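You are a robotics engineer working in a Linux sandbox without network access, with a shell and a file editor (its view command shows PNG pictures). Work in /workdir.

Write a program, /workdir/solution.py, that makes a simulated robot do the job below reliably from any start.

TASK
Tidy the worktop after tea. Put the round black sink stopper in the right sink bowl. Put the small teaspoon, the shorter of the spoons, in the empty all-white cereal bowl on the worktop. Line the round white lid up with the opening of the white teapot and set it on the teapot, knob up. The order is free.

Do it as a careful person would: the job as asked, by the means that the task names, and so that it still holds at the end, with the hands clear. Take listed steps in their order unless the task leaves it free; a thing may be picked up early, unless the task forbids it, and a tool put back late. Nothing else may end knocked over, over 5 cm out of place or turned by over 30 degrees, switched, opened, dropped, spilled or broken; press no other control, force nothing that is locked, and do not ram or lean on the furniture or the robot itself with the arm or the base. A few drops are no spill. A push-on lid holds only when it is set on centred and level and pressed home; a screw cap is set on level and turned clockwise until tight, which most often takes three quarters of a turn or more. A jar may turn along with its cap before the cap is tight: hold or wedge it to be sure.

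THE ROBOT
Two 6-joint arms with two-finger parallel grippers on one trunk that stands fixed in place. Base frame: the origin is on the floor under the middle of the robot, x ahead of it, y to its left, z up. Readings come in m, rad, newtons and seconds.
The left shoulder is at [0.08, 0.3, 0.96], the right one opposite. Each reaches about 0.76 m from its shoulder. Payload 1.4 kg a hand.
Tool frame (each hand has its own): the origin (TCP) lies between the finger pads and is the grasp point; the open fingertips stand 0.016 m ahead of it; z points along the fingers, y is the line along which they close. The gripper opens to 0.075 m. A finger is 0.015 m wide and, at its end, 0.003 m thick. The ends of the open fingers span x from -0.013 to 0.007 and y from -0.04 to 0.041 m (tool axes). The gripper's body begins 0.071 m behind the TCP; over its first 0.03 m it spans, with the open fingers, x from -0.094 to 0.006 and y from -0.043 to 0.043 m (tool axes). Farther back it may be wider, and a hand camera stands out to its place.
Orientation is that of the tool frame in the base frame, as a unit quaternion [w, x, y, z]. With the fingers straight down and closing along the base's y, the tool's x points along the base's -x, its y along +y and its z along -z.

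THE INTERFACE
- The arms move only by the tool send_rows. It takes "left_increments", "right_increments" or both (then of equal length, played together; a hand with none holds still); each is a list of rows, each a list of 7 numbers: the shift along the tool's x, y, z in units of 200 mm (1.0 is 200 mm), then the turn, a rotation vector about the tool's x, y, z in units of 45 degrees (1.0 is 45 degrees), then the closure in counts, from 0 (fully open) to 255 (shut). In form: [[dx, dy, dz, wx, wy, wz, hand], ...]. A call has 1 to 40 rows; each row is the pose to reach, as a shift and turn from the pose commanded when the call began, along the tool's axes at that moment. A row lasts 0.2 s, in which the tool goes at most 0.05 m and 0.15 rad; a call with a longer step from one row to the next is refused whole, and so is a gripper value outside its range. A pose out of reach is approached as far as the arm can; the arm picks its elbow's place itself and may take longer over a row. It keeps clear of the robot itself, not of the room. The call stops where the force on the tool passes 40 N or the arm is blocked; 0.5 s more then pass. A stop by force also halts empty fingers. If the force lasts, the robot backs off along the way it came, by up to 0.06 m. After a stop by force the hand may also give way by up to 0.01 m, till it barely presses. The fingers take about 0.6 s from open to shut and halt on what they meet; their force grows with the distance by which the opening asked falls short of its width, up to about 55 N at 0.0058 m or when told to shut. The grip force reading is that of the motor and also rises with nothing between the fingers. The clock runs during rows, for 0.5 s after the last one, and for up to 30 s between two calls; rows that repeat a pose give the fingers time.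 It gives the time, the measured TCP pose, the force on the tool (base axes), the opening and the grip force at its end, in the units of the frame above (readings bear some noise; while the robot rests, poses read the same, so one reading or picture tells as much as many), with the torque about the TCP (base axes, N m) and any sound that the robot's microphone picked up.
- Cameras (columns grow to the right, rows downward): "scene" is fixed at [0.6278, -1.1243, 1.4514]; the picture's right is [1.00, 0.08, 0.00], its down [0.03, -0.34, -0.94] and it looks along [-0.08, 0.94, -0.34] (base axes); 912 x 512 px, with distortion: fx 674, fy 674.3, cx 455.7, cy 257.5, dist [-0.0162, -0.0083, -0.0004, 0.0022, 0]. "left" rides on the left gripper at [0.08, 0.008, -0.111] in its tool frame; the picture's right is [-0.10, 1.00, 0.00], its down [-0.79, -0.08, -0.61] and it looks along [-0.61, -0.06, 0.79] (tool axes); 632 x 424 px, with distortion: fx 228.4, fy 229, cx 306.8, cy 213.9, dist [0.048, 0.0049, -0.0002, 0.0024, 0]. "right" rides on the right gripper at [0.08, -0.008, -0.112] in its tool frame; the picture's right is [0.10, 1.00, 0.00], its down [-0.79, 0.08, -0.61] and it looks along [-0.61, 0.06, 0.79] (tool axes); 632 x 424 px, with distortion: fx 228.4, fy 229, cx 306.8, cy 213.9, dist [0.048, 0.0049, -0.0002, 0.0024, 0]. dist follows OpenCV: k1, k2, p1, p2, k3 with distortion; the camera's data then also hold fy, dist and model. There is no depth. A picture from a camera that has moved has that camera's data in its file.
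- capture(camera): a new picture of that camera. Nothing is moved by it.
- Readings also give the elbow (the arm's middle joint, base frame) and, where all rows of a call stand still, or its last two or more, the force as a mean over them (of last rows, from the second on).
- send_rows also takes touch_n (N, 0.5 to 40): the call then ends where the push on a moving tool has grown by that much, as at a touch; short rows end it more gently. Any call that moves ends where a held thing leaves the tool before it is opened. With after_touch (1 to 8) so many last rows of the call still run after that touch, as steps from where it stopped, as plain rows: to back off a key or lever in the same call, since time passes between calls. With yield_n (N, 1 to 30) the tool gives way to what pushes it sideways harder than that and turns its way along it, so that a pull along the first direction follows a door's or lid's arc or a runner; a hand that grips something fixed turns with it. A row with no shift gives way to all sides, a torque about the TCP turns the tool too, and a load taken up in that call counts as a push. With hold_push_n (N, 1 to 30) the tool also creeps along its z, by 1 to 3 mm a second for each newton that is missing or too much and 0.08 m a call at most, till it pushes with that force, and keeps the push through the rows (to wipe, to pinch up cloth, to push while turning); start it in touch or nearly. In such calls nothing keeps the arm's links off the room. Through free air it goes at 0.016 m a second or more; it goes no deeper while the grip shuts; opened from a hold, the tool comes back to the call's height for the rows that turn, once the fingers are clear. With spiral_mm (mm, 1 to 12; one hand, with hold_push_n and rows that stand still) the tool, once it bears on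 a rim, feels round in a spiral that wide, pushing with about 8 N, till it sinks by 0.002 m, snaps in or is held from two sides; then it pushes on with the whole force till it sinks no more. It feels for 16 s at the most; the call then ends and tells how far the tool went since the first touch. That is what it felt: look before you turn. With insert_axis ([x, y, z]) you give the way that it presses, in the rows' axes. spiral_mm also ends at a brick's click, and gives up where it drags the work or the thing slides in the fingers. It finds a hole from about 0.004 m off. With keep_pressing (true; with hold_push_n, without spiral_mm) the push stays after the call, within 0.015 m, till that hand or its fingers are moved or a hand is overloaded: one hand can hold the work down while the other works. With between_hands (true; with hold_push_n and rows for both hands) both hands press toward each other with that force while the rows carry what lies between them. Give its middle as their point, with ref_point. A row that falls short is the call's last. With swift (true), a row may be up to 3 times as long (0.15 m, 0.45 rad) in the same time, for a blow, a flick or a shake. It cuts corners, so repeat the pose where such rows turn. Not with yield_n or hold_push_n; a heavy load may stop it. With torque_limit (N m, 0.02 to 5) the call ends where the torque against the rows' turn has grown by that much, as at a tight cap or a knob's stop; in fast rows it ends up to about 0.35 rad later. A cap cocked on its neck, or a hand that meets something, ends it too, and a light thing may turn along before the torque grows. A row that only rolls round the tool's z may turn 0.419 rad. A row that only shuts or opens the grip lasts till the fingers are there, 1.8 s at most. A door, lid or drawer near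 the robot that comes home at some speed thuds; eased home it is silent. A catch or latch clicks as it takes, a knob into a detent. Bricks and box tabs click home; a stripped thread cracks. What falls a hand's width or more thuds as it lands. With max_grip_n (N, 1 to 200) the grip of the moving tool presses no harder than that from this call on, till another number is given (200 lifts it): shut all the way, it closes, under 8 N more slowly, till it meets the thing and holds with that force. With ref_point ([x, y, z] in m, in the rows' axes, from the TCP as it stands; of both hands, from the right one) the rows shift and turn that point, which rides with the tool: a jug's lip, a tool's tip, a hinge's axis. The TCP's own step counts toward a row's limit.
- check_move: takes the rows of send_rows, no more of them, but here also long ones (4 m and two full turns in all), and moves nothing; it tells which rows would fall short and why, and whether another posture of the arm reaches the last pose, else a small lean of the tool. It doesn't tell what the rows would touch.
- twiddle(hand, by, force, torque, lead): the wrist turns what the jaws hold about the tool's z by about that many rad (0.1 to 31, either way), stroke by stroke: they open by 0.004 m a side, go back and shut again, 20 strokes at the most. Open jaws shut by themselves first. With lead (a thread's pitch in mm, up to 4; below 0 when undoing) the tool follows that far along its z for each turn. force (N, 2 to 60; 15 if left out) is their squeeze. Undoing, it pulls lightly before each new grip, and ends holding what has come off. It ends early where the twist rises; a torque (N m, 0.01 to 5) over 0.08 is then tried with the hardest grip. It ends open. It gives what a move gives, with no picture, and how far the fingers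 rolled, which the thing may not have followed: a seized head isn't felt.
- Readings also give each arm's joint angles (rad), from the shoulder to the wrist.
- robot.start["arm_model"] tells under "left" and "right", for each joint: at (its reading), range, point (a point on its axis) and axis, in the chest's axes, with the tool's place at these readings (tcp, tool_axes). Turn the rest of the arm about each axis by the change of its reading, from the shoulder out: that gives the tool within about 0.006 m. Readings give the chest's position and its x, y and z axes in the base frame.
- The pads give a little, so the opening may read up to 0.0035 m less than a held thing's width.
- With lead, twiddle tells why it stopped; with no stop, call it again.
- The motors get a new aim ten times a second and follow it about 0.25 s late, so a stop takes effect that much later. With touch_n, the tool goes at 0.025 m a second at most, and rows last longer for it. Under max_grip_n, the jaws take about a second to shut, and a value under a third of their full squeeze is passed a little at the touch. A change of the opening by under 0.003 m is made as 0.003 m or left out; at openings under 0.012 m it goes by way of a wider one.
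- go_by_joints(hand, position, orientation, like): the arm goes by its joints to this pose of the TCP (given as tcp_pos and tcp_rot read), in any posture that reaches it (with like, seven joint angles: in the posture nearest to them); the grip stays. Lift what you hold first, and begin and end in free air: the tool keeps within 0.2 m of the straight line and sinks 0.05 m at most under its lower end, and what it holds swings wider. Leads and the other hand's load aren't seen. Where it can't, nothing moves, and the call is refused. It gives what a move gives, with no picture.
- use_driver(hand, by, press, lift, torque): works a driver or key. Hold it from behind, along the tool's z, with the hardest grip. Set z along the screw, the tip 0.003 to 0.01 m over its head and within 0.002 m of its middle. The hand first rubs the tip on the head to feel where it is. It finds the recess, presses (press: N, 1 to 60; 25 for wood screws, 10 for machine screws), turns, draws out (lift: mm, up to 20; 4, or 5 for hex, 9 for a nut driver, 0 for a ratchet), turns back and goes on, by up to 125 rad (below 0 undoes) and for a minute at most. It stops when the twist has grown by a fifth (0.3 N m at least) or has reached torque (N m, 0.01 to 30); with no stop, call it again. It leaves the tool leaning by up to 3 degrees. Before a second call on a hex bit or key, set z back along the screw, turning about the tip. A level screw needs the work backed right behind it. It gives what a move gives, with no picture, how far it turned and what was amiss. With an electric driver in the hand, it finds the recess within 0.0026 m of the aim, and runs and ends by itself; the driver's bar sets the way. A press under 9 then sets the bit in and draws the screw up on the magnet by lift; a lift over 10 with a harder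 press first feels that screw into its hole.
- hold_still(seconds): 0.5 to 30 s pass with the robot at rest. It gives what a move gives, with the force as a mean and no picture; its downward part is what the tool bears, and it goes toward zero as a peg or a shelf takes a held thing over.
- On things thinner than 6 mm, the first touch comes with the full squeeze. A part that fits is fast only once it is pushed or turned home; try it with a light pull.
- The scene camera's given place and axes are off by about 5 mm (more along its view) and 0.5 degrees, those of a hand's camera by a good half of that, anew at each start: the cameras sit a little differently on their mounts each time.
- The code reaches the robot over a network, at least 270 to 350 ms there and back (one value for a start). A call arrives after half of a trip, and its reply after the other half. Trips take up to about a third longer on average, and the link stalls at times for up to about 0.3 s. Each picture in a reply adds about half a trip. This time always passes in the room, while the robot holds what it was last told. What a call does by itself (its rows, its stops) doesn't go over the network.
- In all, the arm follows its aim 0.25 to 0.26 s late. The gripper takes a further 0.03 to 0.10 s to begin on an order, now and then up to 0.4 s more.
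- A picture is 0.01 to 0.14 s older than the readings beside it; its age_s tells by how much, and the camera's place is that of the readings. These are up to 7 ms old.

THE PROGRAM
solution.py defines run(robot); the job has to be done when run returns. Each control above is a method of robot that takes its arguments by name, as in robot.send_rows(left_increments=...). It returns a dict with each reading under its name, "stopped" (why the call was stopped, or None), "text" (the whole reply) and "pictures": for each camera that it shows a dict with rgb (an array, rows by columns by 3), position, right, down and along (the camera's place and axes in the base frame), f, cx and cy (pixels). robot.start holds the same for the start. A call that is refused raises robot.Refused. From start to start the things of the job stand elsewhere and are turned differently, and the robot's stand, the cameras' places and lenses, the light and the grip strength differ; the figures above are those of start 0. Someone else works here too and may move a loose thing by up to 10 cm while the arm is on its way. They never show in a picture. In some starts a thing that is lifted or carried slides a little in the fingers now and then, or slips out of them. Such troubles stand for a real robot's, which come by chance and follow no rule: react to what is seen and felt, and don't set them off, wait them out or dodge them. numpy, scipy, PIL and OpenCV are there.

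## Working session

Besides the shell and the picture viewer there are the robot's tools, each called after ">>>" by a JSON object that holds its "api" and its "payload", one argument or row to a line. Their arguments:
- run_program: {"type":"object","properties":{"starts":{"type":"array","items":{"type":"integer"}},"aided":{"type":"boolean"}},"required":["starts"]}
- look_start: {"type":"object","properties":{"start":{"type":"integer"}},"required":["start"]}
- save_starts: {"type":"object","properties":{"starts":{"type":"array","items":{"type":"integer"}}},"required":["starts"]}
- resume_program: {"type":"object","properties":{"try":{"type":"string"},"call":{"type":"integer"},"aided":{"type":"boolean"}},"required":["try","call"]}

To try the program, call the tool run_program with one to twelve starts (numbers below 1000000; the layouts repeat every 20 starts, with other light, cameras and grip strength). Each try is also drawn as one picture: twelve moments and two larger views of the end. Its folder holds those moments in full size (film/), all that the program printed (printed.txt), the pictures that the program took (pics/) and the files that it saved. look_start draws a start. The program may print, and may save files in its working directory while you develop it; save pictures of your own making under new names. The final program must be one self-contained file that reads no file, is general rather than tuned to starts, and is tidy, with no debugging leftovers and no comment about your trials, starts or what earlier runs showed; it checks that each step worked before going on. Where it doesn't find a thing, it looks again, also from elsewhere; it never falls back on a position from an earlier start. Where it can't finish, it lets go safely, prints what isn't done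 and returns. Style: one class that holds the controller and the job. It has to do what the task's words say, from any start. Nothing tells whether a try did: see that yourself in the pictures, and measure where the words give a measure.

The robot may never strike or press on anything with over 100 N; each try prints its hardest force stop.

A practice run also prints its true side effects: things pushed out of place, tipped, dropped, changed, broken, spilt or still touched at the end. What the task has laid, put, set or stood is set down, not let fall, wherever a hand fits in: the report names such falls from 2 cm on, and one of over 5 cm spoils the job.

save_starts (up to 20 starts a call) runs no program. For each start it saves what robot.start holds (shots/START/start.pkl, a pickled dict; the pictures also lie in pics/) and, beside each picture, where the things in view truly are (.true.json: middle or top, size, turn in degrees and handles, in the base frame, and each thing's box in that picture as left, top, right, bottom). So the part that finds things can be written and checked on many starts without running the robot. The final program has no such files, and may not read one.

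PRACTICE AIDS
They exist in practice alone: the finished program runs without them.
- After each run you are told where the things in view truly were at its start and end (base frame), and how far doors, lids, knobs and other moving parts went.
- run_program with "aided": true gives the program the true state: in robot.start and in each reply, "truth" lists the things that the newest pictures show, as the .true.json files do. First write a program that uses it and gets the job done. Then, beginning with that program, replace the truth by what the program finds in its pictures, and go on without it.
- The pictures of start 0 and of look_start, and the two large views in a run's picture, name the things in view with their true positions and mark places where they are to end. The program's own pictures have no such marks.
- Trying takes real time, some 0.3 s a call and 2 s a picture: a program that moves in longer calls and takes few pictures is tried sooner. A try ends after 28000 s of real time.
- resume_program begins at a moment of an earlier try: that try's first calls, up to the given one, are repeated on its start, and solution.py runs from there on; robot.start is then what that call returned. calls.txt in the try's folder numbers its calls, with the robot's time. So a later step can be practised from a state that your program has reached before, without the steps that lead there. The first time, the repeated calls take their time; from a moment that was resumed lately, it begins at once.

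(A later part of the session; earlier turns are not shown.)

View /workdir/dev/m.png

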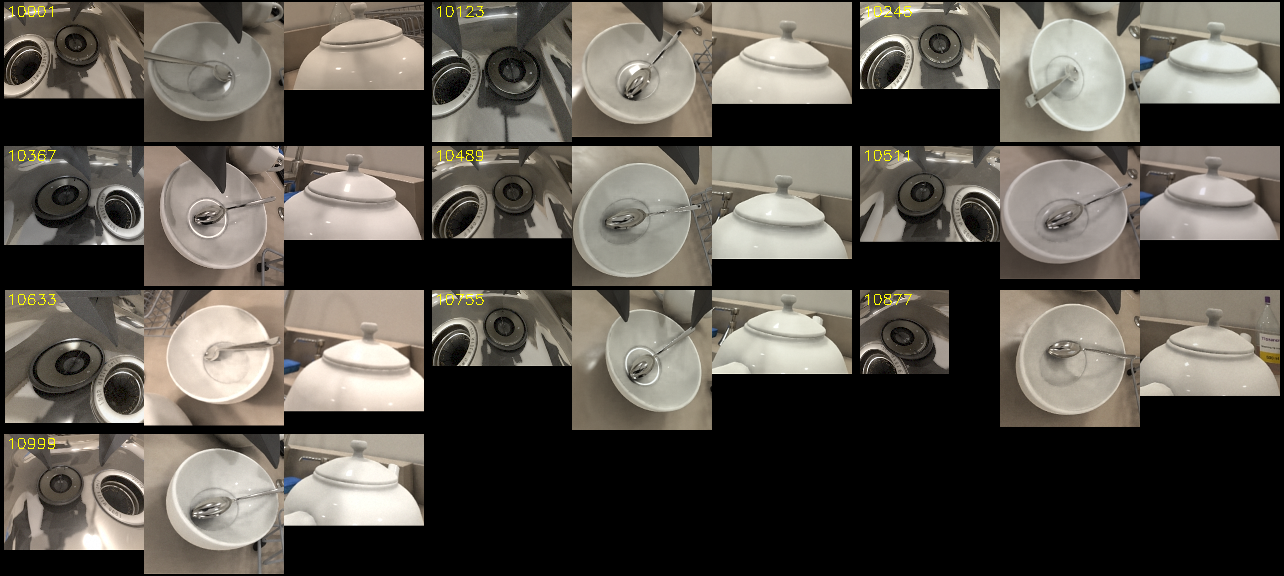

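View /workdir/runs/040_start10245/film.png

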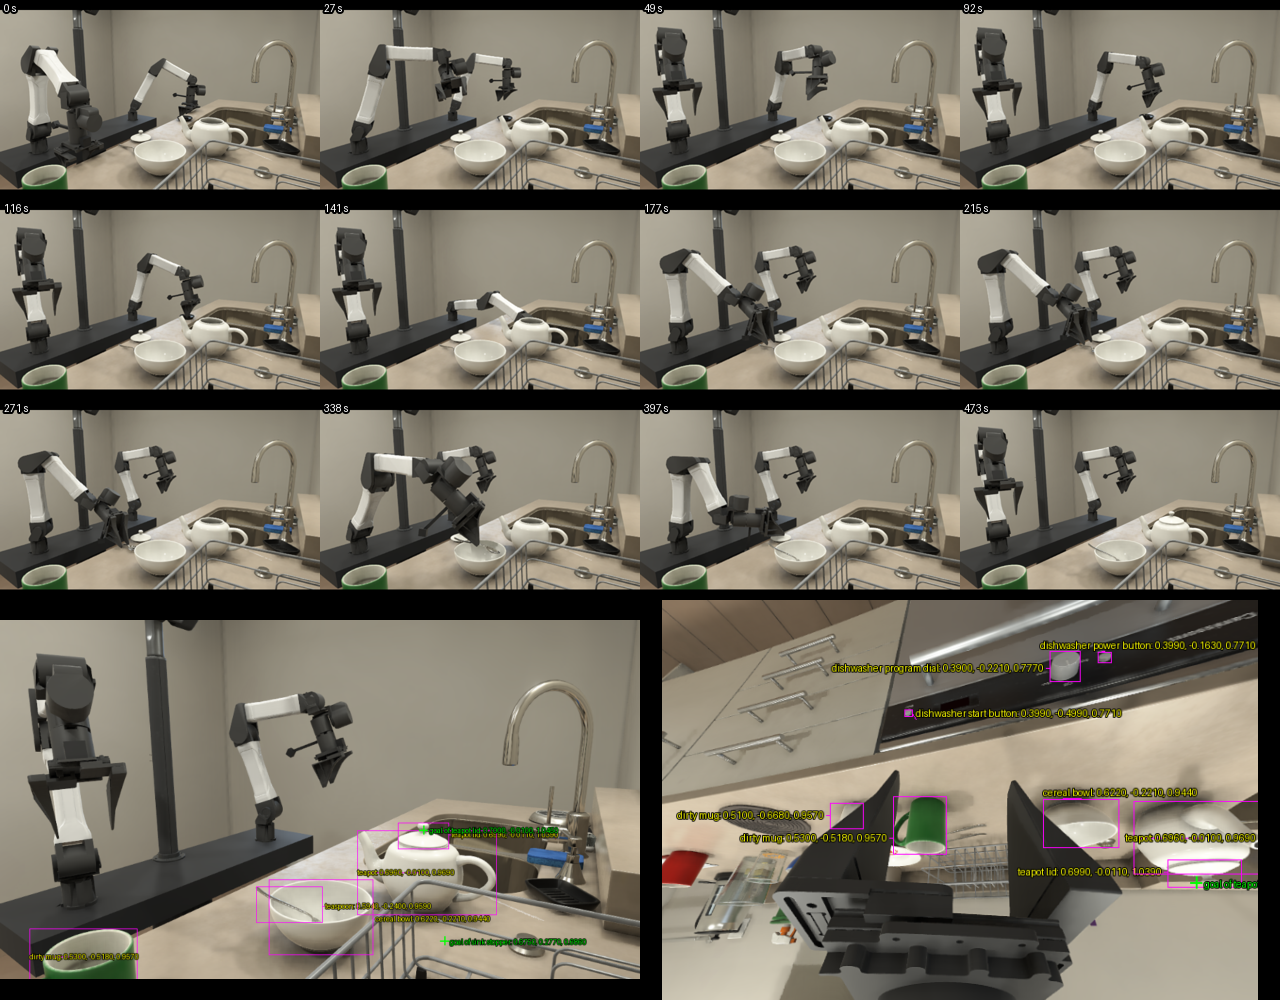

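```bash
cd /workdir; sed -n 1,760p solution.py
```

```text
"""Tidy the worktop after tea: stopper into the right sink bowl, teaspoon into the cereal bowl, lid onto the teapot.

Things are found in the hand cameras by their known shapes. The same sightings calibrate the arms' joint
offsets. Every grasp is chosen by searching for poses that are in reach and clear of the room.
Units are metres and radians; places are in the base frame unless they are said to be in the tool frame.
"""
from types import SimpleNamespace as Record

import cv2
import numpy as np
from scipy.optimize import least_squares
from scipy.sparse.csgraph import dijkstra
from scipy.spatial.transform import Rotation

UP = np.array([0.0, 0.0, 1.0])
OPEN = 0.075

# The arm: turret, upper arm, forearm, wrist and tool, each in its own frame; and the joint ranges that are used.
LINKS = np.array([[.02, 0, 0], [0, 0, .264], [-.06, 0, .245], [0, 0, .074], [.044, 0, .1664]])
LOWEST = np.array([-1.5, -0.9, 0.55, -1.48, 0.15, -2.0])
HIGHEST = np.array([1.5, 1.9, 2.8, 1.48, 2.99, 2.0])
# Rows of balls that wrap the arm: link, first centre and radius, last centre and radius, number of balls.
ARM_HULL = [(1, [0, 0, 0, .05], [0, 0, -.2, .04], 5), (2, [0, 0, 0, .034], [0, 0, -.24, .034], 9),
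            (3, [0, 0, -.04, .034], [-.06, 0, 0, .036], 3), (4, [-.044, 0, -.11, .032], [-.044, 0, -.17, .032], 3),
            (4, [-.01, -.028, -.087, .019], [-.01, .028, -.087, .019], 3),
            (4, [-.078, -.028, -.087, .019], [-.078, .028, -.087, .019], 3),
            (4, [.01, 0, -.119, .01], [.06, 0, -.119, .01], 4), (4, [.086, -.008, -.119, .016], [.086, .008, -.119, .016], 2)]
FINGER_HULL = [(4, [.001, .002, .01, .005], [-.006, .016, -.06, .015], 6), (4, [-.012, .002, 0, .006], [-.082, .012, -.06, .014], 6)]
# The box round the robot's trunk, which the balls from the wrist on keep clear of.
TRUNK, WRIST_BALL = np.array([[-1, -1, 0], [.13, 1, 1.02]]), ARM_HULL[0][-1] + ARM_HULL[1][-1]
# A finger's outline as its camera sees it, and the corners that hide the view, in the tool frame with y from the pad.
FINGER_OUTLINE = np.array([[-.044, .0015, -.03], [-.019, .0002, 0], [-.006, .0003, .016], [.0052, .0003, .016],
                           [.0052, .003, .016], [.006, .0045, .005], [.006, .0061, -.006], [.006, .0105, -.02], [.006, .0192, -.04]])
FINGER_ROOT = np.array([[.006, 0, -.07], [.006, .026, -.052], [.006, .02, -.07], [-.095, 0, -.055], [-.095, .02, -.06]])
PALM = np.array([[x, y, z] for x in (-.095, .009) for y in (-.046, .046) for z in (-.066, -.11)])
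# Joint angles of the right arm for the first look round and for waiting; the left arm mirrors them.
SURVEY = np.array([[.3, -.3, 1.45, 1.35, 1.57, 0], [-.15, .4, 1.15, 1.35, .66, 1.7],
                   [.45, .25, 1.1, 1.25, 1.57, 0], [.85, .35, 1.25, 1.3, 2.45, -1.65]])
PARKED = np.array([-.35, -.35, 1.75, 1.35, 1.57, 0])

# The kitchen: heights, and places measured from the middle of the right sink bowl. The fixtures are boxes round
# the other dishes, the drying rack, the back of the worktop and the tap.
TOP, SINK_FLOOR = 0.91, 0.686
FRONT_EDGE = -0.295
FIXTURES = np.array([[[-.2, -1.5, 0], [.5, -.745, 1.02]], [[.1, -1.5, 0], [.6, -.5, 1.04]],
                     [[.18, -1.5, 0], [.6, 1, .95]], [[.22, -1.5, 0], [.6, 1, 1.3]], [[.03, .09, 1.1], [.3, .25, 1.35]]])

# Turned things as (radius, height) profiles.
PROFILES = {
    "stopper": np.array([[.034, 0], [.0435, .0135], [.0437, .0162], [.043, .017]]),
    "lid": np.array([[.036, 0], [.0425, .0085], [.0427, .0105], [.0422, .0112], [.0343, .0154], [.0255, .0195], [.0117, .0228]]),
    "bowl": np.array([[.026, 0], [.04, .0112], [.0542, .021], [.0662, .0378], [.0716, .0534], [.0747, .0659], [.0745, .068]]),
    "teapot": np.array([[.0426, .0005], [.0504, .0088], [.0599, .0255], [.0673, .041], [.0708, .0606], [.0682, .0775],
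                        [.0635, .0943], [.0579, .1055], [.0478, .1112], [.0435, .1164], [.0413, .1188]])}


def unit(vectors):
    return vectors / (np.linalg.norm(vectors, axis=-1, keepdims=True) + 1e-12)


def level(angle):
    """The level unit vector with a heading."""
    return np.stack([np.cos(angle), np.sin(angle), np.zeros_like(angle)], -1)


def grid(*axes):
    """Every combination of the given values, one to a row."""
    return np.stack(np.meshgrid(*axes, indexing="ij"), -1).reshape(-1, len(axes))


def about(axis, angle):
    """Rotation matrices about the x, y or z axis (0, 1, 2)."""
    i, j = (axis + 1) % 3, (axis + 2) % 3
    out = np.zeros(np.shape(angle) + (3, 3))
    out[..., axis, axis] = 1
    out[..., i, i] = out[..., j, j] = np.cos(angle)
    out[..., j, i], out[..., i, j] = np.sin(angle), -np.sin(angle)
    return out


def attitude(heading, tilt, lean=0.0):
    """The tool pointing down, tilted up toward the heading and leant sideways."""
    return about(2, heading) @ about(0, lean) @ about(1, np.pi - tilt)


def mirrored(arm, joints):
    """Joint angles of the right arm, as they are for the given one."""
    return joints if arm.name == "right" else joints * [-1, 1, 1, 1, -1, -1] + [0, 0, 0, 0, np.pi, 0]


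def link_frames(arm, joints):
    """Far end and orientation of each link."""
    q = np.moveaxis(joints, -1, 0)
    turret = about(2, q[0])
    rots = [turret] + [turret @ about(1, pitch) for pitch in np.cumsum(q[1:4], 0)]
    rots.append(rots[-1] @ about(0, q[4] - np.pi / 2) @ about(2, q[5]))
    return arm.base + np.cumsum([rot @ link for rot, link in zip(rots, LINKS)], 0), rots


def tool_pose(arm, joints):
    ends, rots = link_frames(arm, joints)
    return ends[-1], rots[-1]


def solve_joints(arm, pos, rot):
    """Joint angles for tool poses, elbow up. Out of reach, the elbow comes out straight and so under its range."""
    hub = pos - rot @ LINKS[4] - arm.base
    swivel = np.arctan2(hub[..., 1], hub[..., 0])
    local = about(2, -swivel) @ rot
    pitch = np.arctan2(local[..., 0, 2], local[..., 2, 2]) % (2 * np.pi)
    _, upper, fore, wrist, _ = LINKS[:, 2] + 1j * LINKS[:, 0]
    span = hub[..., 2] + 1j * (np.hypot(hub[..., 0], hub[..., 1]) - LINKS[0, 0]) - wrist * np.exp(1j * pitch)
    cosine = (abs(span) ** 2 - abs(upper) ** 2 - abs(fore) ** 2) / (2 * abs(upper * fore))
    elbow = np.arccos(np.clip(cosine, -1, 1)) - np.angle(fore)
    shoulder = np.angle(span / (upper + fore * np.exp(1j * elbow)))
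    return np.stack([swivel, shoulder, elbow, pitch - shoulder - elbow, np.arccos(np.clip(local[..., 1, 2], -1, 1)),
                     np.arctan2(local[..., 1, 0], local[..., 1, 1])], -1)


def slack(arm, joints):
    """How far the joints are inside their ranges; below zero a pose is out of reach."""
    return np.minimum(joints - arm.offsets - LOWEST, HIGHEST - joints + arm.offsets).min(-1)


def project(view, points):
    """The pixels at which points show in a view."""
    seen = (points - view.pos) @ view.axes.T
    depth = np.maximum(seen[..., 2], 1e-3)
    x, y = np.clip(seen[..., 0] / depth, -3, 3), np.clip(seen[..., 1] / depth, -3, 3)
    k1, k2, p1, p2, k3 = view.dist
    r = x * x + y * y
    stretch = 1 + r * (k1 + r * (k2 + r * k3))
    return np.stack([view.fx * (x * stretch + 2 * p1 * x * y + p2 * (r + 2 * x * x)) + view.cx,
                     view.fy * (y * stretch + p1 * (r + 2 * y * y) + 2 * p2 * x * y) + view.cy], -1)


def sample(image, pixels):
    """The image's values at any array of pixel places; zero outside it."""
    flat = pixels.reshape(-1, 2).astype(np.float32)
    padded = np.concatenate([flat, np.zeros((-len(flat) % 1024, 2), np.float32)]).reshape(-1, 1024, 2)
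    values = cv2.remap(image, padded, None, cv2.INTER_LINEAR, borderMode=cv2.BORDER_CONSTANT)
    return values.reshape(-1, *image.shape[2:])[:len(flat)].reshape(*pixels.shape[:-1], *image.shape[2:])


# Fitting outlines to pictures, and calibrating on them

# The worktop's cut-out round the right sink bowl, from its middle.
CUT_OUT = np.pad([[-.186, .2], [-.186, .12], [-.186, .04], [-.1854, -.03], [-.1835, -.072], [-.177, -.112], [-.164, -.1395],
                  [-.144, -.1625], [-.12, -.1755], [-.075, -.183], [.005, -.185], [.075, -.179], [.1145, -.172], [.144, -.158],
                  [.168, -.133], [.182, -.102], [.189, -.062], [.19, .023]], ((0, 0), (0, 1)))
# Round edges: radius and height of a ring, how far the edge lies outside that ring, on which side it is darker,
# and from which angle to which it shows, counted from the camera's side. They are the stopper's dish, the teapot's
# mouth from above and its rim from the side, the lid from below, and the seam under the domed lid on the teapot.
ARCS = {"dish": np.array([[.0213, .0123, 0, -1, -3.05, 3.05], [.0379, .016, 0, 1, -3.05, 3.05]]),
        "mouth": np.array([[.0416, .1162, -.0027, -1, -3.05, 3.05]]),
        "rim": np.array([[.0411, .1162, -.0027, -1, -1.5, 1.5], [.0403, .1162, .0027, 1, 1.2, 5.08]]),
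        "underside": np.array([[.0351, .0015, -.0014, -1, -1.5, 1.5], [.0351, .0015, .0014, -1, 1.2, 5.08],
                               [.0412, .0076, .0015, -1, .6, 1.8], [.0412, .0076, .0015, -1, -1.8, -.6]]),
        "seam": np.array([[.0412, .0108, .0015, 1, -1.6, 1.6]])}
DARK = ("stopper", "sink", "worktop", "fingers", "underside", "dish")
UPRIGHT = np.eye(3)


def place_camera(view):
    """Work out where the camera truly stood from the motors' angles and the arm's calibration."""
    arm = view.arm
    view.tcp, view.tool = tool_pose(arm, view.motors + arm.offsets)
    view.pos = view.tcp + view.tool @ (view.seat + arm.mount[:3])
    view.axes = view.facing @ cv2.Rodrigues(arm.mount[3:])[0] @ view.tool.T


def both_fingers(points, opening):
    one = points + [0, opening / 2, 0]
    return [one, one * [1, -1, 1]]


def make_view(arm, picture, pose, opening):
    """A hand camera's picture with its place on the tool, as a grey image and as one that sets white off from beige."""
    pos, rot = pose
    rgb = cv2.GaussianBlur(picture["rgb"].astype(np.float32), (0, 0), 0.7)
    balanced = rgb / np.median(rgb[:len(rgb) // 2], axis=(0, 1))
    view = Record(arm=arm, motors=solve_joints(arm, pos, rot), opening=opening, rgb=balanced,
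                  white=2 * balanced[..., 2] + 0.5 * balanced[..., 1] - 1.5 * balanced[..., 0], grey=balanced.mean(-1),
                  seat=(picture["position"] - pos) @ rot, dist=picture["dist"],
                  facing=np.array([picture["right"], picture["down"], picture["along"]]) @ rot,
                  fx=picture["f"], fy=picture["fy"], cx=picture["cx"], cy=picture["cy"])
    place_camera(view)
    return view


def open_part(view, bodies=()):
    """A mask of what the gripper and the given bodies leave in sight."""
    mask = np.pad(np.ones(np.subtract(view.grey.shape, 6), np.float32), 3)
    gripper = both_fingers(np.vstack([FINGER_OUTLINE, FINGER_ROOT]), view.opening) + [PALM]
    for points in [view.tcp + part @ view.tool.T for part in gripper] + list(bodies):
        hull = cv2.convexHull(np.rint(project(view, points)).astype(np.int32))
        cv2.fillConvexPoly(mask, hull, 0)
        cv2.polylines(mask, [hull], True, 0, 6)
    return mask


def along(corners, per_side):
    """Points along a polygonal line, and its direction at each."""
    steps = (np.arange((len(corners) - 1) * per_side) + 0.5) / per_side
    side = steps.astype(int)
    way = corners[side + 1] - corners[side]
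    return corners[side] + (steps - side)[:, None] * way, unit(way)


def circle(radius, height, count=24):
    return radius * level((np.arange(count) + 0.5) * 2 * np.pi / count) + height * UP


def solid(name, place):
    """Points on the surface of a turned thing that stands at a place."""
    return np.vstack([circle(radius, height) for radius, height in PROFILES[name]]) + place


def silhouette(profile, eye, count):
    """Outline points and outward normals of a convex turned shape, seen from one or many places in its own frame."""
    radius, height = profile.T
    sight = unit(UP * height.mean() - eye)
    across = unit(np.cross(sight, UP + [1e-6, 0, 0]))
    steep = np.abs(sight[..., 2:])
    flat = np.minimum(1, steep + np.ptp(height) / (2 * radius.max()) * np.sqrt(1 - steep ** 2) + 0.03)
    angle = (np.arange(count)[:, None] + 0.5) * 2 * np.pi / count
    normal = out = unit(across * flat * np.cos(angle) + np.cross(across, sight) * np.sin(angle))
    for _ in range(3):
        spoke = normal * [1, 1, 0]
        best = (np.linalg.norm(spoke, axis=-1, keepdims=True) * radius + normal[..., 2:] * height).argmax(-1)[..., None]
        points = unit(spoke) * radius[best] + UP * height[best]
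        normal = out - sight * (((points - eye) * out).sum(-1) / ((points - eye) * sight).sum(-1))[..., None]
    return points, unit(normal)


def arcs(table, eye, count):
    """Outline points of rounded rims, seen from one or many places in their own frame, and the way to the darker side."""
    pieces = [np.linspace(row, row[[0, 1, 2, 3, 5, 4]], int(count * (row[5] - row[4]) / 8)) for row in table]
    radius, height, tube, side, angle, _ = np.vstack(pieces).T[..., None]
    spoke = level(np.arctan2(eye[..., 1], eye[..., 0]) + angle[:, 0])
    core = radius * spoke + height * UP
    outward = unit(np.cross(np.cross(UP, spoke), eye - core))
    outward *= np.sign(eye[..., 2:] - height)
    return core + tube * outward, side * outward


def contour(name, view, place, rot=UPRIGHT, count=72):
    """Points on the edges that a thing shows to the camera, with the way to each edge's darker side."""
    place = place[..., None, :]
    eye = (view.pos - place) @ rot
    if name == "fingers":
        (points, ways), (others, other_ways) = (along(side, 4) for side in both_fingers(FINGER_OUTLINE, view.opening))
        points = np.vstack([points, others])
        darker = unit(np.cross(points - eye, np.vstack([ways, -other_ways])))
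    elif name in ("sink", "worktop"):
        lines = [along(CUT_OUT, count // 16), along(np.array([[FRONT_EDGE, -.72, 0], [FRONT_EDGE, .2, 0]]), count)]
        points, ways = lines[0] if name == "sink" else np.concatenate(lines, 1)
        darker = unit(np.cross(eye - points, ways))
    elif name in ARCS:
        points, darker = arcs(ARCS[name], eye, count)
        if name == "seam":
            dome = np.array(silhouette(PROFILES["lid"], eye, count))[..., :count // 2, :]
            points, darker = np.concatenate([(points, darker), dome], -2)
    else:
        points, darker = silhouette(PROFILES[name], eye, count)
        darker = -darker if name in DARK else darker
        if name == "teapot" and view.pos[2] > TOP + 0.22:
            points, darker = np.concatenate([(points, darker), arcs(ARCS["mouth"], eye, count)], -2)
    back = np.swapaxes(rot, -1, -2)
    return place + points @ back, darker @ back


def brightness(name, view):
    return view.grey if name in DARK else view.white


def contrast(name, view, mask, width, place, rot=UPRIGHT):
    """How well the contour parts bright from dark, -1 to 1 at each point that is in sight; and which those are."""
    points, darker = contour(name, view, place, rot, 32)
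    pixels = project(view, np.stack([points - width * darker, points + width * darker]))
< truncated lines 281-482 >
...02), np.arange(-.002, .0021, .001), [.0155])
    patch = fin[:, None] + np.outer([0, -1, 1], [0, .0022, 0])
    pixels = project(view, place + patch @ about(2, -YAWS)[:, None])
    shade = np.log(sample(view.grey, pixels) + 0.05).reshape(len(YAWS), -1, 5, 3)
    steps = shade[..., :1] - shade[..., 1:]
    score = np.tanh(np.maximum(steps.min(-1), -steps.max(-1)).clip(0) / 0.2).mean(1).max(1)
    return score * unit(view.pos - place)[2] ** 3 / np.linalg.norm(view.pos - place) ** 2


def limb_match(view, place):
    """For each yaw, how well the edges of the teapot's spout and handle show: bright on dark, or either way before its body."""
    points, ways = np.concatenate([along(limb, 3) for limb in LIMBS], 1)
    plane = about(2, -YAWS)[:, ::2]
    core = place + points[:, :2] @ plane
    sight, to_body = unit(view.pos - core), place + 0.06 * UP - core
    offsets = np.multiply.outer([-1, 1], points[:, 2] + [[-.0025], [.0025]])
    pixels = project(view, core + offsets[:, :, None, :, None] * unit(np.cross(ways[:, :2] @ plane, sight)))
    inner, outer = sample(view.white, pixels).swapaxes(0, 1)
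    edges = np.tanh((inner - outer) / (0.3 * (abs(inner) + abs(outer)) + 0.02))
    in_line = np.linalg.norm(np.cross(to_body, sight), axis=-1) < 0.068
    edges = np.where(in_line, abs(edges) * ((to_body * sight).sum(-1) < 0), edges)
    return (edges.mean(0) * sample(open_part(view), pixels).min((0, 1))).mean(-1)


def direction(name, fits):
    """How a thing is turned: the stopper by its fin, the teapot by its spout and handle."""
    match = {"stopper": fin_match, "teapot": limb_match}.get(name)
    return about(2, YAWS[np.argmax(sum(match(fit.view, true_place(fit)) for fit in fits))]) if match else UPRIGHT


# Room to move, grasps, and berths: the poses in which things are set down

# Things as rings round upright axes: distance along the thing, height, radius of the ring and of its tube.
BODIES = {
    "stopper": np.array([[0, .009, .036, .008], [0, .008, .02, .008], [0, .008, 0, .008]]),
    "lid": np.array([[0, .008, .035, .008], [0, .011, .02, .011], [0, .012, 0, .012], [0, .032, 0, .009]]),
    "bowl": np.array([[0, height + .002, .98 * radius, .003] for radius, height in [(0, 0), (.013, 0), *PROFILES["bowl"][:-1]]]),
    "teapot": np.array([[0, .058, .022, .05], [0, .092, .034, .028]] + [[side * reach, height, 0, size] for side in (-1, 1)
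                       for reach, height, size in ((.085, .045, .025), (.105, .075, .022), (.122, .103, .014))]),
    "spoon": np.array([[a, height, 0, width + .002] for a, width, height in SPOON[::2]])}
# Where the fingers take each thing: how far along it, the height of the lowest fingertip corner, how far from the
# TCP, the opening to come with, and the widths that show a good hold. Then the tool's attitudes to try, as heading,
# tilt and lean in degrees, the best tilt, and how much it costs to be askew, off that tilt and leaning.
GRIPS = {
    "stopper": Record(ahead=0, height=.003, depth=.016, opening=.024, widths=(.0007, .006), tilt=10, costs=(4, .5, 4),
                      attitudes=grid([-15, 0, 15, 165, 180, 195], np.arange(-15, 36, 10), [-12, 0, 12])),
    "spoon": Record(ahead=-.003, height=-.001, depth=.008, opening=.03, widths=(.0007, .008), tilt=15, costs=(3, .5, 40),
                    attitudes=grid([-24, -12, 0, 12, 24, 156, 168, 180, 192, 204], np.arange(-25, 66, 10), [-20, -10, -5, 0, 5, 10, 20])),
    "lid": Record(ahead=0, height=.026, depth=.006, opening=.05, widths=(.014, .022), tilt=82, costs=(0, 12, 0),
                  attitudes=grid(np.arange(0, 360, 10), [10, 25, 40, 55, 66, 74, 78, 82, 86, 90, 94], [0])),
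    "bowl": Record(ahead=.071, height=.053, depth=.002, opening=.044, tilt=45, costs=(0, 1.5, 0),
                   attitudes=np.array([[90 * side, tilt, 14 * side] for side in (-1, 1) for tilt in range(30, 71, 5)])),
    "teapot": Record(ahead=-.108, height=.066, depth=.002, opening=.072, tilt=55, costs=(60, 1.5, 0),
                     attitudes=grid([-18, -9, 0, 9, 18], np.arange(35, 76, 8), [0]))}
# To slide a thing, its grip may be shifted along it or turned round it, at some cost.
PINCHES = {"spoon": [(0, 0, 0), (.05, 0, .3), (-.045, 0, 1)], "bowl": grid([0], np.arange(0, 6.2, np.pi / 12), [0]),
           "teapot": grid([0], [0, np.pi], [0])}
LID_SEAT = 0.11


def rings(name, place, rot):
    """A thing's rings as middle, radius and tube radius."""
    body = BODIES[name]
    return np.c_[place + (body[:, :2] @ rot.T[::2]), body[:, 2:]]


def balls_of(name, place, rot):
    """A thing as balls: centre and radius."""
    around = np.vstack([circle(radius, height, 10 if radius else 1) + [ahead, 0, 0] for ahead, height, radius, _ in BODIES[name]])
    return np.c_[place + around @ rot.T, np.repeat(BODIES[name][:, 3], np.where(BODIES[name][:, 2] > 0, 10, 1))]


def hull(arm, joints, opening, load=None):
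    """Balls that wrap the arm and what it holds: their centres for each set of joint angles, and their radii."""
    ends, rots = link_frames(arm, joints)
    rows = [(link, np.linspace(first, last, count)) for link, first, last, count in ARM_HULL]
    rows += [(link, (np.linspace(first, last, count) + [0, opening / 2, 0, 0]) * [1, side, 1, 1])
             for link, first, last, count in FINGER_HULL for side in (-1, 1)]
    rows += [(4, balls_of(load.name, load.place, load.rot))] if load else []
    centres = [ends[link][..., None, :] + balls[:, :3] @ np.swapaxes(rots[link], -1, -2) for link, balls in rows]
    return np.concatenate(centres, -2), np.concatenate([balls[:, 3] for _, balls in rows])


def box_distance(points, low, high):
    beyond = np.maximum(low - points, points - high)
    return np.linalg.norm(np.maximum(beyond, 0), axis=-1) + np.minimum(beyond.max(-1), 0)


def sink_distance(points, sink):
    """How far points lie outside the sink's rounded opening, seen from above."""
    return box_distance((points - sink)[..., :2], [-.086, -.085], [.09, .073]) - 0.1


def room_distance(points, sink):
    """How far points are from the worktop, the sink's sloping walls and its floor, and the fixtures."""
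    height = points[..., 2]
    inside = -sink_distance(points, sink) - 0.24 * np.maximum(TOP - height, 0)
    points = points - sink * [1, 1, 0]
    basin = np.minimum(np.hypot(inside, np.maximum(height - TOP, 0)), height - SINK_FLOOR)
    distance = np.where(inside > 0, basin, box_distance(points, [FRONT_EDGE, -2, 0], [1, 2, TOP]))
    return np.min([distance] + [box_distance(points, low, high) for low, high in FIXTURES], 0)


def ring_distance(points, obstacles):
    """How far points are from the nearest of some rings."""
    distance = np.ones(points.shape[:-1])
    for x, y, z, radius, tube in obstacles:
        distance = np.minimum(distance, np.hypot(np.hypot(points[..., 0] - x, points[..., 1] - y) - radius, points[..., 2] - z) - tube)
    return distance


def grasps(name, thing):
    """Tool poses that take a thing, and how awkward each is."""
    grip = GRIPS[name]
    heading, tilt, lean = np.radians(grip.attitudes).T
    rot = attitude(heading, tilt, lean)
    pos = np.array([grip.ahead, 0, 0]) - grip.depth * rot[..., 2]
    pos[:, 2] = grip.height - (rot[:, 2] @ grid([-.006, .006], [-.008, .008], [.016]).T).min(-1)
    faults = np.c_[np.sin(heading), tilt - np.radians(grip.tilt), lean]
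    return Record(pos=thing.place + pos @ thing.rot.T, rot=thing.rot @ rot, cost=faults ** 2 @ grip.costs)


def held(name, thing, pos, rot):
    """A thing's pose in the frame of a tool that takes it. The pads bring it to their middle, and square a flat grip up."""
    load = Record(name=name, place=(thing.place - pos) @ rot * [1, 0, 1], rot=rot.T @ thing.rot)
    if name != "lid":
        length = unit(load.rot[:, 0] * [1, 0, 1])
        width = np.array([0, np.sign(load.rot[1, 1]), 0])
        load.rot = np.c_[length, width, np.cross(length, width)]
    return load


def flat(thing):
    """The pose in which a thing comes to lie on the worktop below its present one."""
    return Record(place=np.r_[thing.place[:2], TOP], rot=about(2, np.arctan2(thing.rot[1, 0], thing.rot[0, 0])))


def sink_berths(sink):
    """Poses for the stopper on the flat floor of the sink, and the heights above them that the way down passes."""
    x, y, turn, tilt, lean = grid([-.085, -.07, -.055], [-.04, 0, .04], np.arange(0, 6.2, np.pi / 12), [0, -.13, -.26], [-.13, 0, .13]).T
    lift = 0.034 * np.hypot(tilt, lean)
    return Record(place=sink * [1, 1, 0] + np.c_[x, y, SINK_FLOOR + lift], rot=about(1, tilt) @ about(0, lean) @ about(2, turn),
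                  cost=2 * np.hypot(tilt, lean) + 2 * abs(y) + 4 * abs(x + .085), heights=[0, .04], least_tilt=0.0)


def bowl_berths(bowl):
    """Poses for the spoon with its head down in the bowl and its handle on the rim."""
    turn, slope, roll = grid(np.arange(0, 6.2, np.pi / 12), np.radians([20, 27, 33, 40]), np.radians([-30, -15, 0, 15, 30])).T
    rot = about(2, turn) @ about(1, slope) @ about(0, roll)
    rim = bowl - 0.072 * level(turn) + 0.072 * UP
    return Record(place=rim + rot[..., 0] * (0.138 * np.cos(slope) - 0.066)[:, None], rot=rot,
                  cost=4 * (slope - np.radians(33)) ** 2 + roll ** 2, heights=[0, .03, .07], least_tilt=0.0)


def level_berths(place, least_tilt=0.0):
    """Poses for a round thing that is to stand level at a place."""
    turn = np.radians(np.arange(0, 360, 4))
    return Record(place=np.tile(place, (len(turn), 1)), rot=about(2, turn), cost=0 * turn, heights=[0, .016, .032], least_tilt=least_tilt)


def teapot_berths(teapot):
    """Poses for the lid in the teapot's opening. The hand has to lie nearly flat for its camera to see under the lid."""
    return level_berths(teapot + LID_SEAT * UP, least_tilt=np.radians(76))


# The controller and the job

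# How high a hand waits over a grasp.
HOVER = 0.045
# To look across the teapot's rim: the camera's height over the worktop, and the tool's tilt that keeps the rim in the picture.
PEEP_HEIGHT, PEEP_TILT = 0.158, np.radians(73.5)
# How far each joint at least trails its command while it turns.
FRICTION = np.array([0, .01, .006, .006, 0, 0])
# For each thing, the sine of the angle from above at which it is best looked at, and the least quality of a true fit from there.
STEEPNESS = {"stopper": 0.85, "spoon": 0.8, "lid": 0.65, "bowl": 0.82, "teapot": 0.3}
QUALITY = {"stopper": 0.5, "spoon": 0.3, "lid": 0.6, "bowl": 0.6, "teapot": 0.5}
# How far from an arm's base the bowl and the teapot can be served, and how near they are drawn if they stand farther off.
FARTHEST, NEAR = {"bowl": 0.67, "teapot": 0.748}, {"bowl": 0.65, "teapot": 0.72}


def around(place, span, step):
    """A level grid of places round one."""
    steps = np.arange(-span, span + 1e-6, step)
    return place + grid(steps, steps, [0])


def pinpoint(name, view, mask, place, rot=UPRIGHT, turn=0.01, spans=(0.012, 0.012, 0.008)):
    """The fit of fine edges close to a place, or None."""
    return detect(name, view, mask, place + grid(*[np.arange(-span, span + 1e-6, 0.002) for span in spans]), 0.0015, rot, turn)


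def screened(points, eyes, things):
    """For each eye, which points lie behind one of the things."""
    hidden, ray = False, eyes[:, None] - points
    for name, thing in things.items():
        for radius, height in PROFILES[name][::2] if name in PROFILES else []:
            share = (thing.place[2] + height - points[:, 2:]) / np.maximum(ray[..., 2:], 1e-3)
            hidden |= (share[..., 0] > 0) & (np.linalg.norm((points + share * ray - thing.place)[..., :2], axis=-1) < radius)
    return hidden


def plain(view, places):
    """Which places a camera sees steeply enough, and from near enough, to tell where a thing stands."""
    ray = view.pos - places
    return (np.linalg.norm(ray, axis=-1) < 0.38) & (unit(ray)[..., 2] > 0.4)


def perched(thing):
    """Whether a thing lies on the teapot rather than on the worktop."""
    return thing.place[2] > TOP + LID_SEAT / 2


def agreed(fits):
    """The strongest group of sightings that lie close together."""
    places = np.array([true_place(fit) for fit in fits]).reshape(-1, 3)
    near = np.linalg.norm(places[:, None] - places, axis=-1) < 0.07
    votes = near @ np.array([fit.worth for fit in fits]) ** 3
    return [fit for fit, close in zip(fits, near[votes.argmax()]) if close] if fits else []


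def sort_out(sightings):
    """For each thing that shows more than once, the sightings that agree and that aren't in another thing's place."""
    def apart(fit, key):
        return np.linalg.norm((fit.place - groups[key][0].place)[:2]) > (0.13 if key == "sink" else 0.06)

    groups = {}
    for name in ("sink", "teapot", "bowl", "lid", "stopper"):
        group = agreed([fit for fit in sightings if fit.key == name and all(apart(fit, key) for key in groups)])
        if len(group) > 1:
            groups[name] = sorted(group, key=lambda fit: -fit.worth)
    return groups


def first_sightings(view):
    """What an uncalibrated picture seems to show."""
    fits, bodies, heights = [], [], TOP + np.array([-.025, 0, .025])
    for name in ("teapot", "bowl", "lid", "stopper", "sink"):
        x, y = ((.55, .8), (.1, .42)) if name == "sink" else ((.3, .84), (-.46, .45))
        fit = detect(name, view, open_part(view, bodies), grid(np.arange(*x, .01), np.arange(*y, .01), heights), .008, turn=.05)
        if fit and (name != "teapot" or fit.quality > 0.5):
            fit.key = name
            fits.append(fit)
            bodies += [solid(name, fit.place)] if name in PROFILES else []
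    return fits


class Tidier:
    """The controller of the two arms, and the job."""

    def __init__(self, robot):
        self.robot, self.reading = robot, dict(robot.start)
        self.random = np.random.default_rng(0)
        self.sink, self.lid_berth = None, None
        self.things, self.released, self.homes, self.doubted = {}, {}, {}, {}
        self.arms = [Record(name=name, base=np.array([.06, y, .96]), offsets=np.zeros(6), mount=np.zeros(6),
                            opening=OPEN, load=None, parked=False) for name, y in (("right", -.3), ("left", .3))]
        for arm in self.arms:
            arm.aim = self.joints(arm)

    # Moving

    def read_pose(self, arm):
        """The tool's pose as the motors give it; joints and pose add the calibration."""
        w, x, y, z = self.reading[f"{arm.name}_tcp_rot"]
        return np.array(self.reading[f"{arm.name}_tcp_pos"]), Rotation.from_quat([x, y, z, w]).as_matrix()

    def joints(self, arm):
        return solve_joints(arm, *self.read_pose(arm)) + arm.offsets

    def pose(self, arm):
        return tool_pose(arm, self.joints(arm))

    def width(self, arm):
        return self.reading[f"{arm.name}_gripper_width"]

    def play(self, arm, path):
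        """Send the arm through joint angles, one set to a row."""
        arm.parked = False
        for part in np.array_split(path - arm.offsets, (len(path) + 19) // 20):
```

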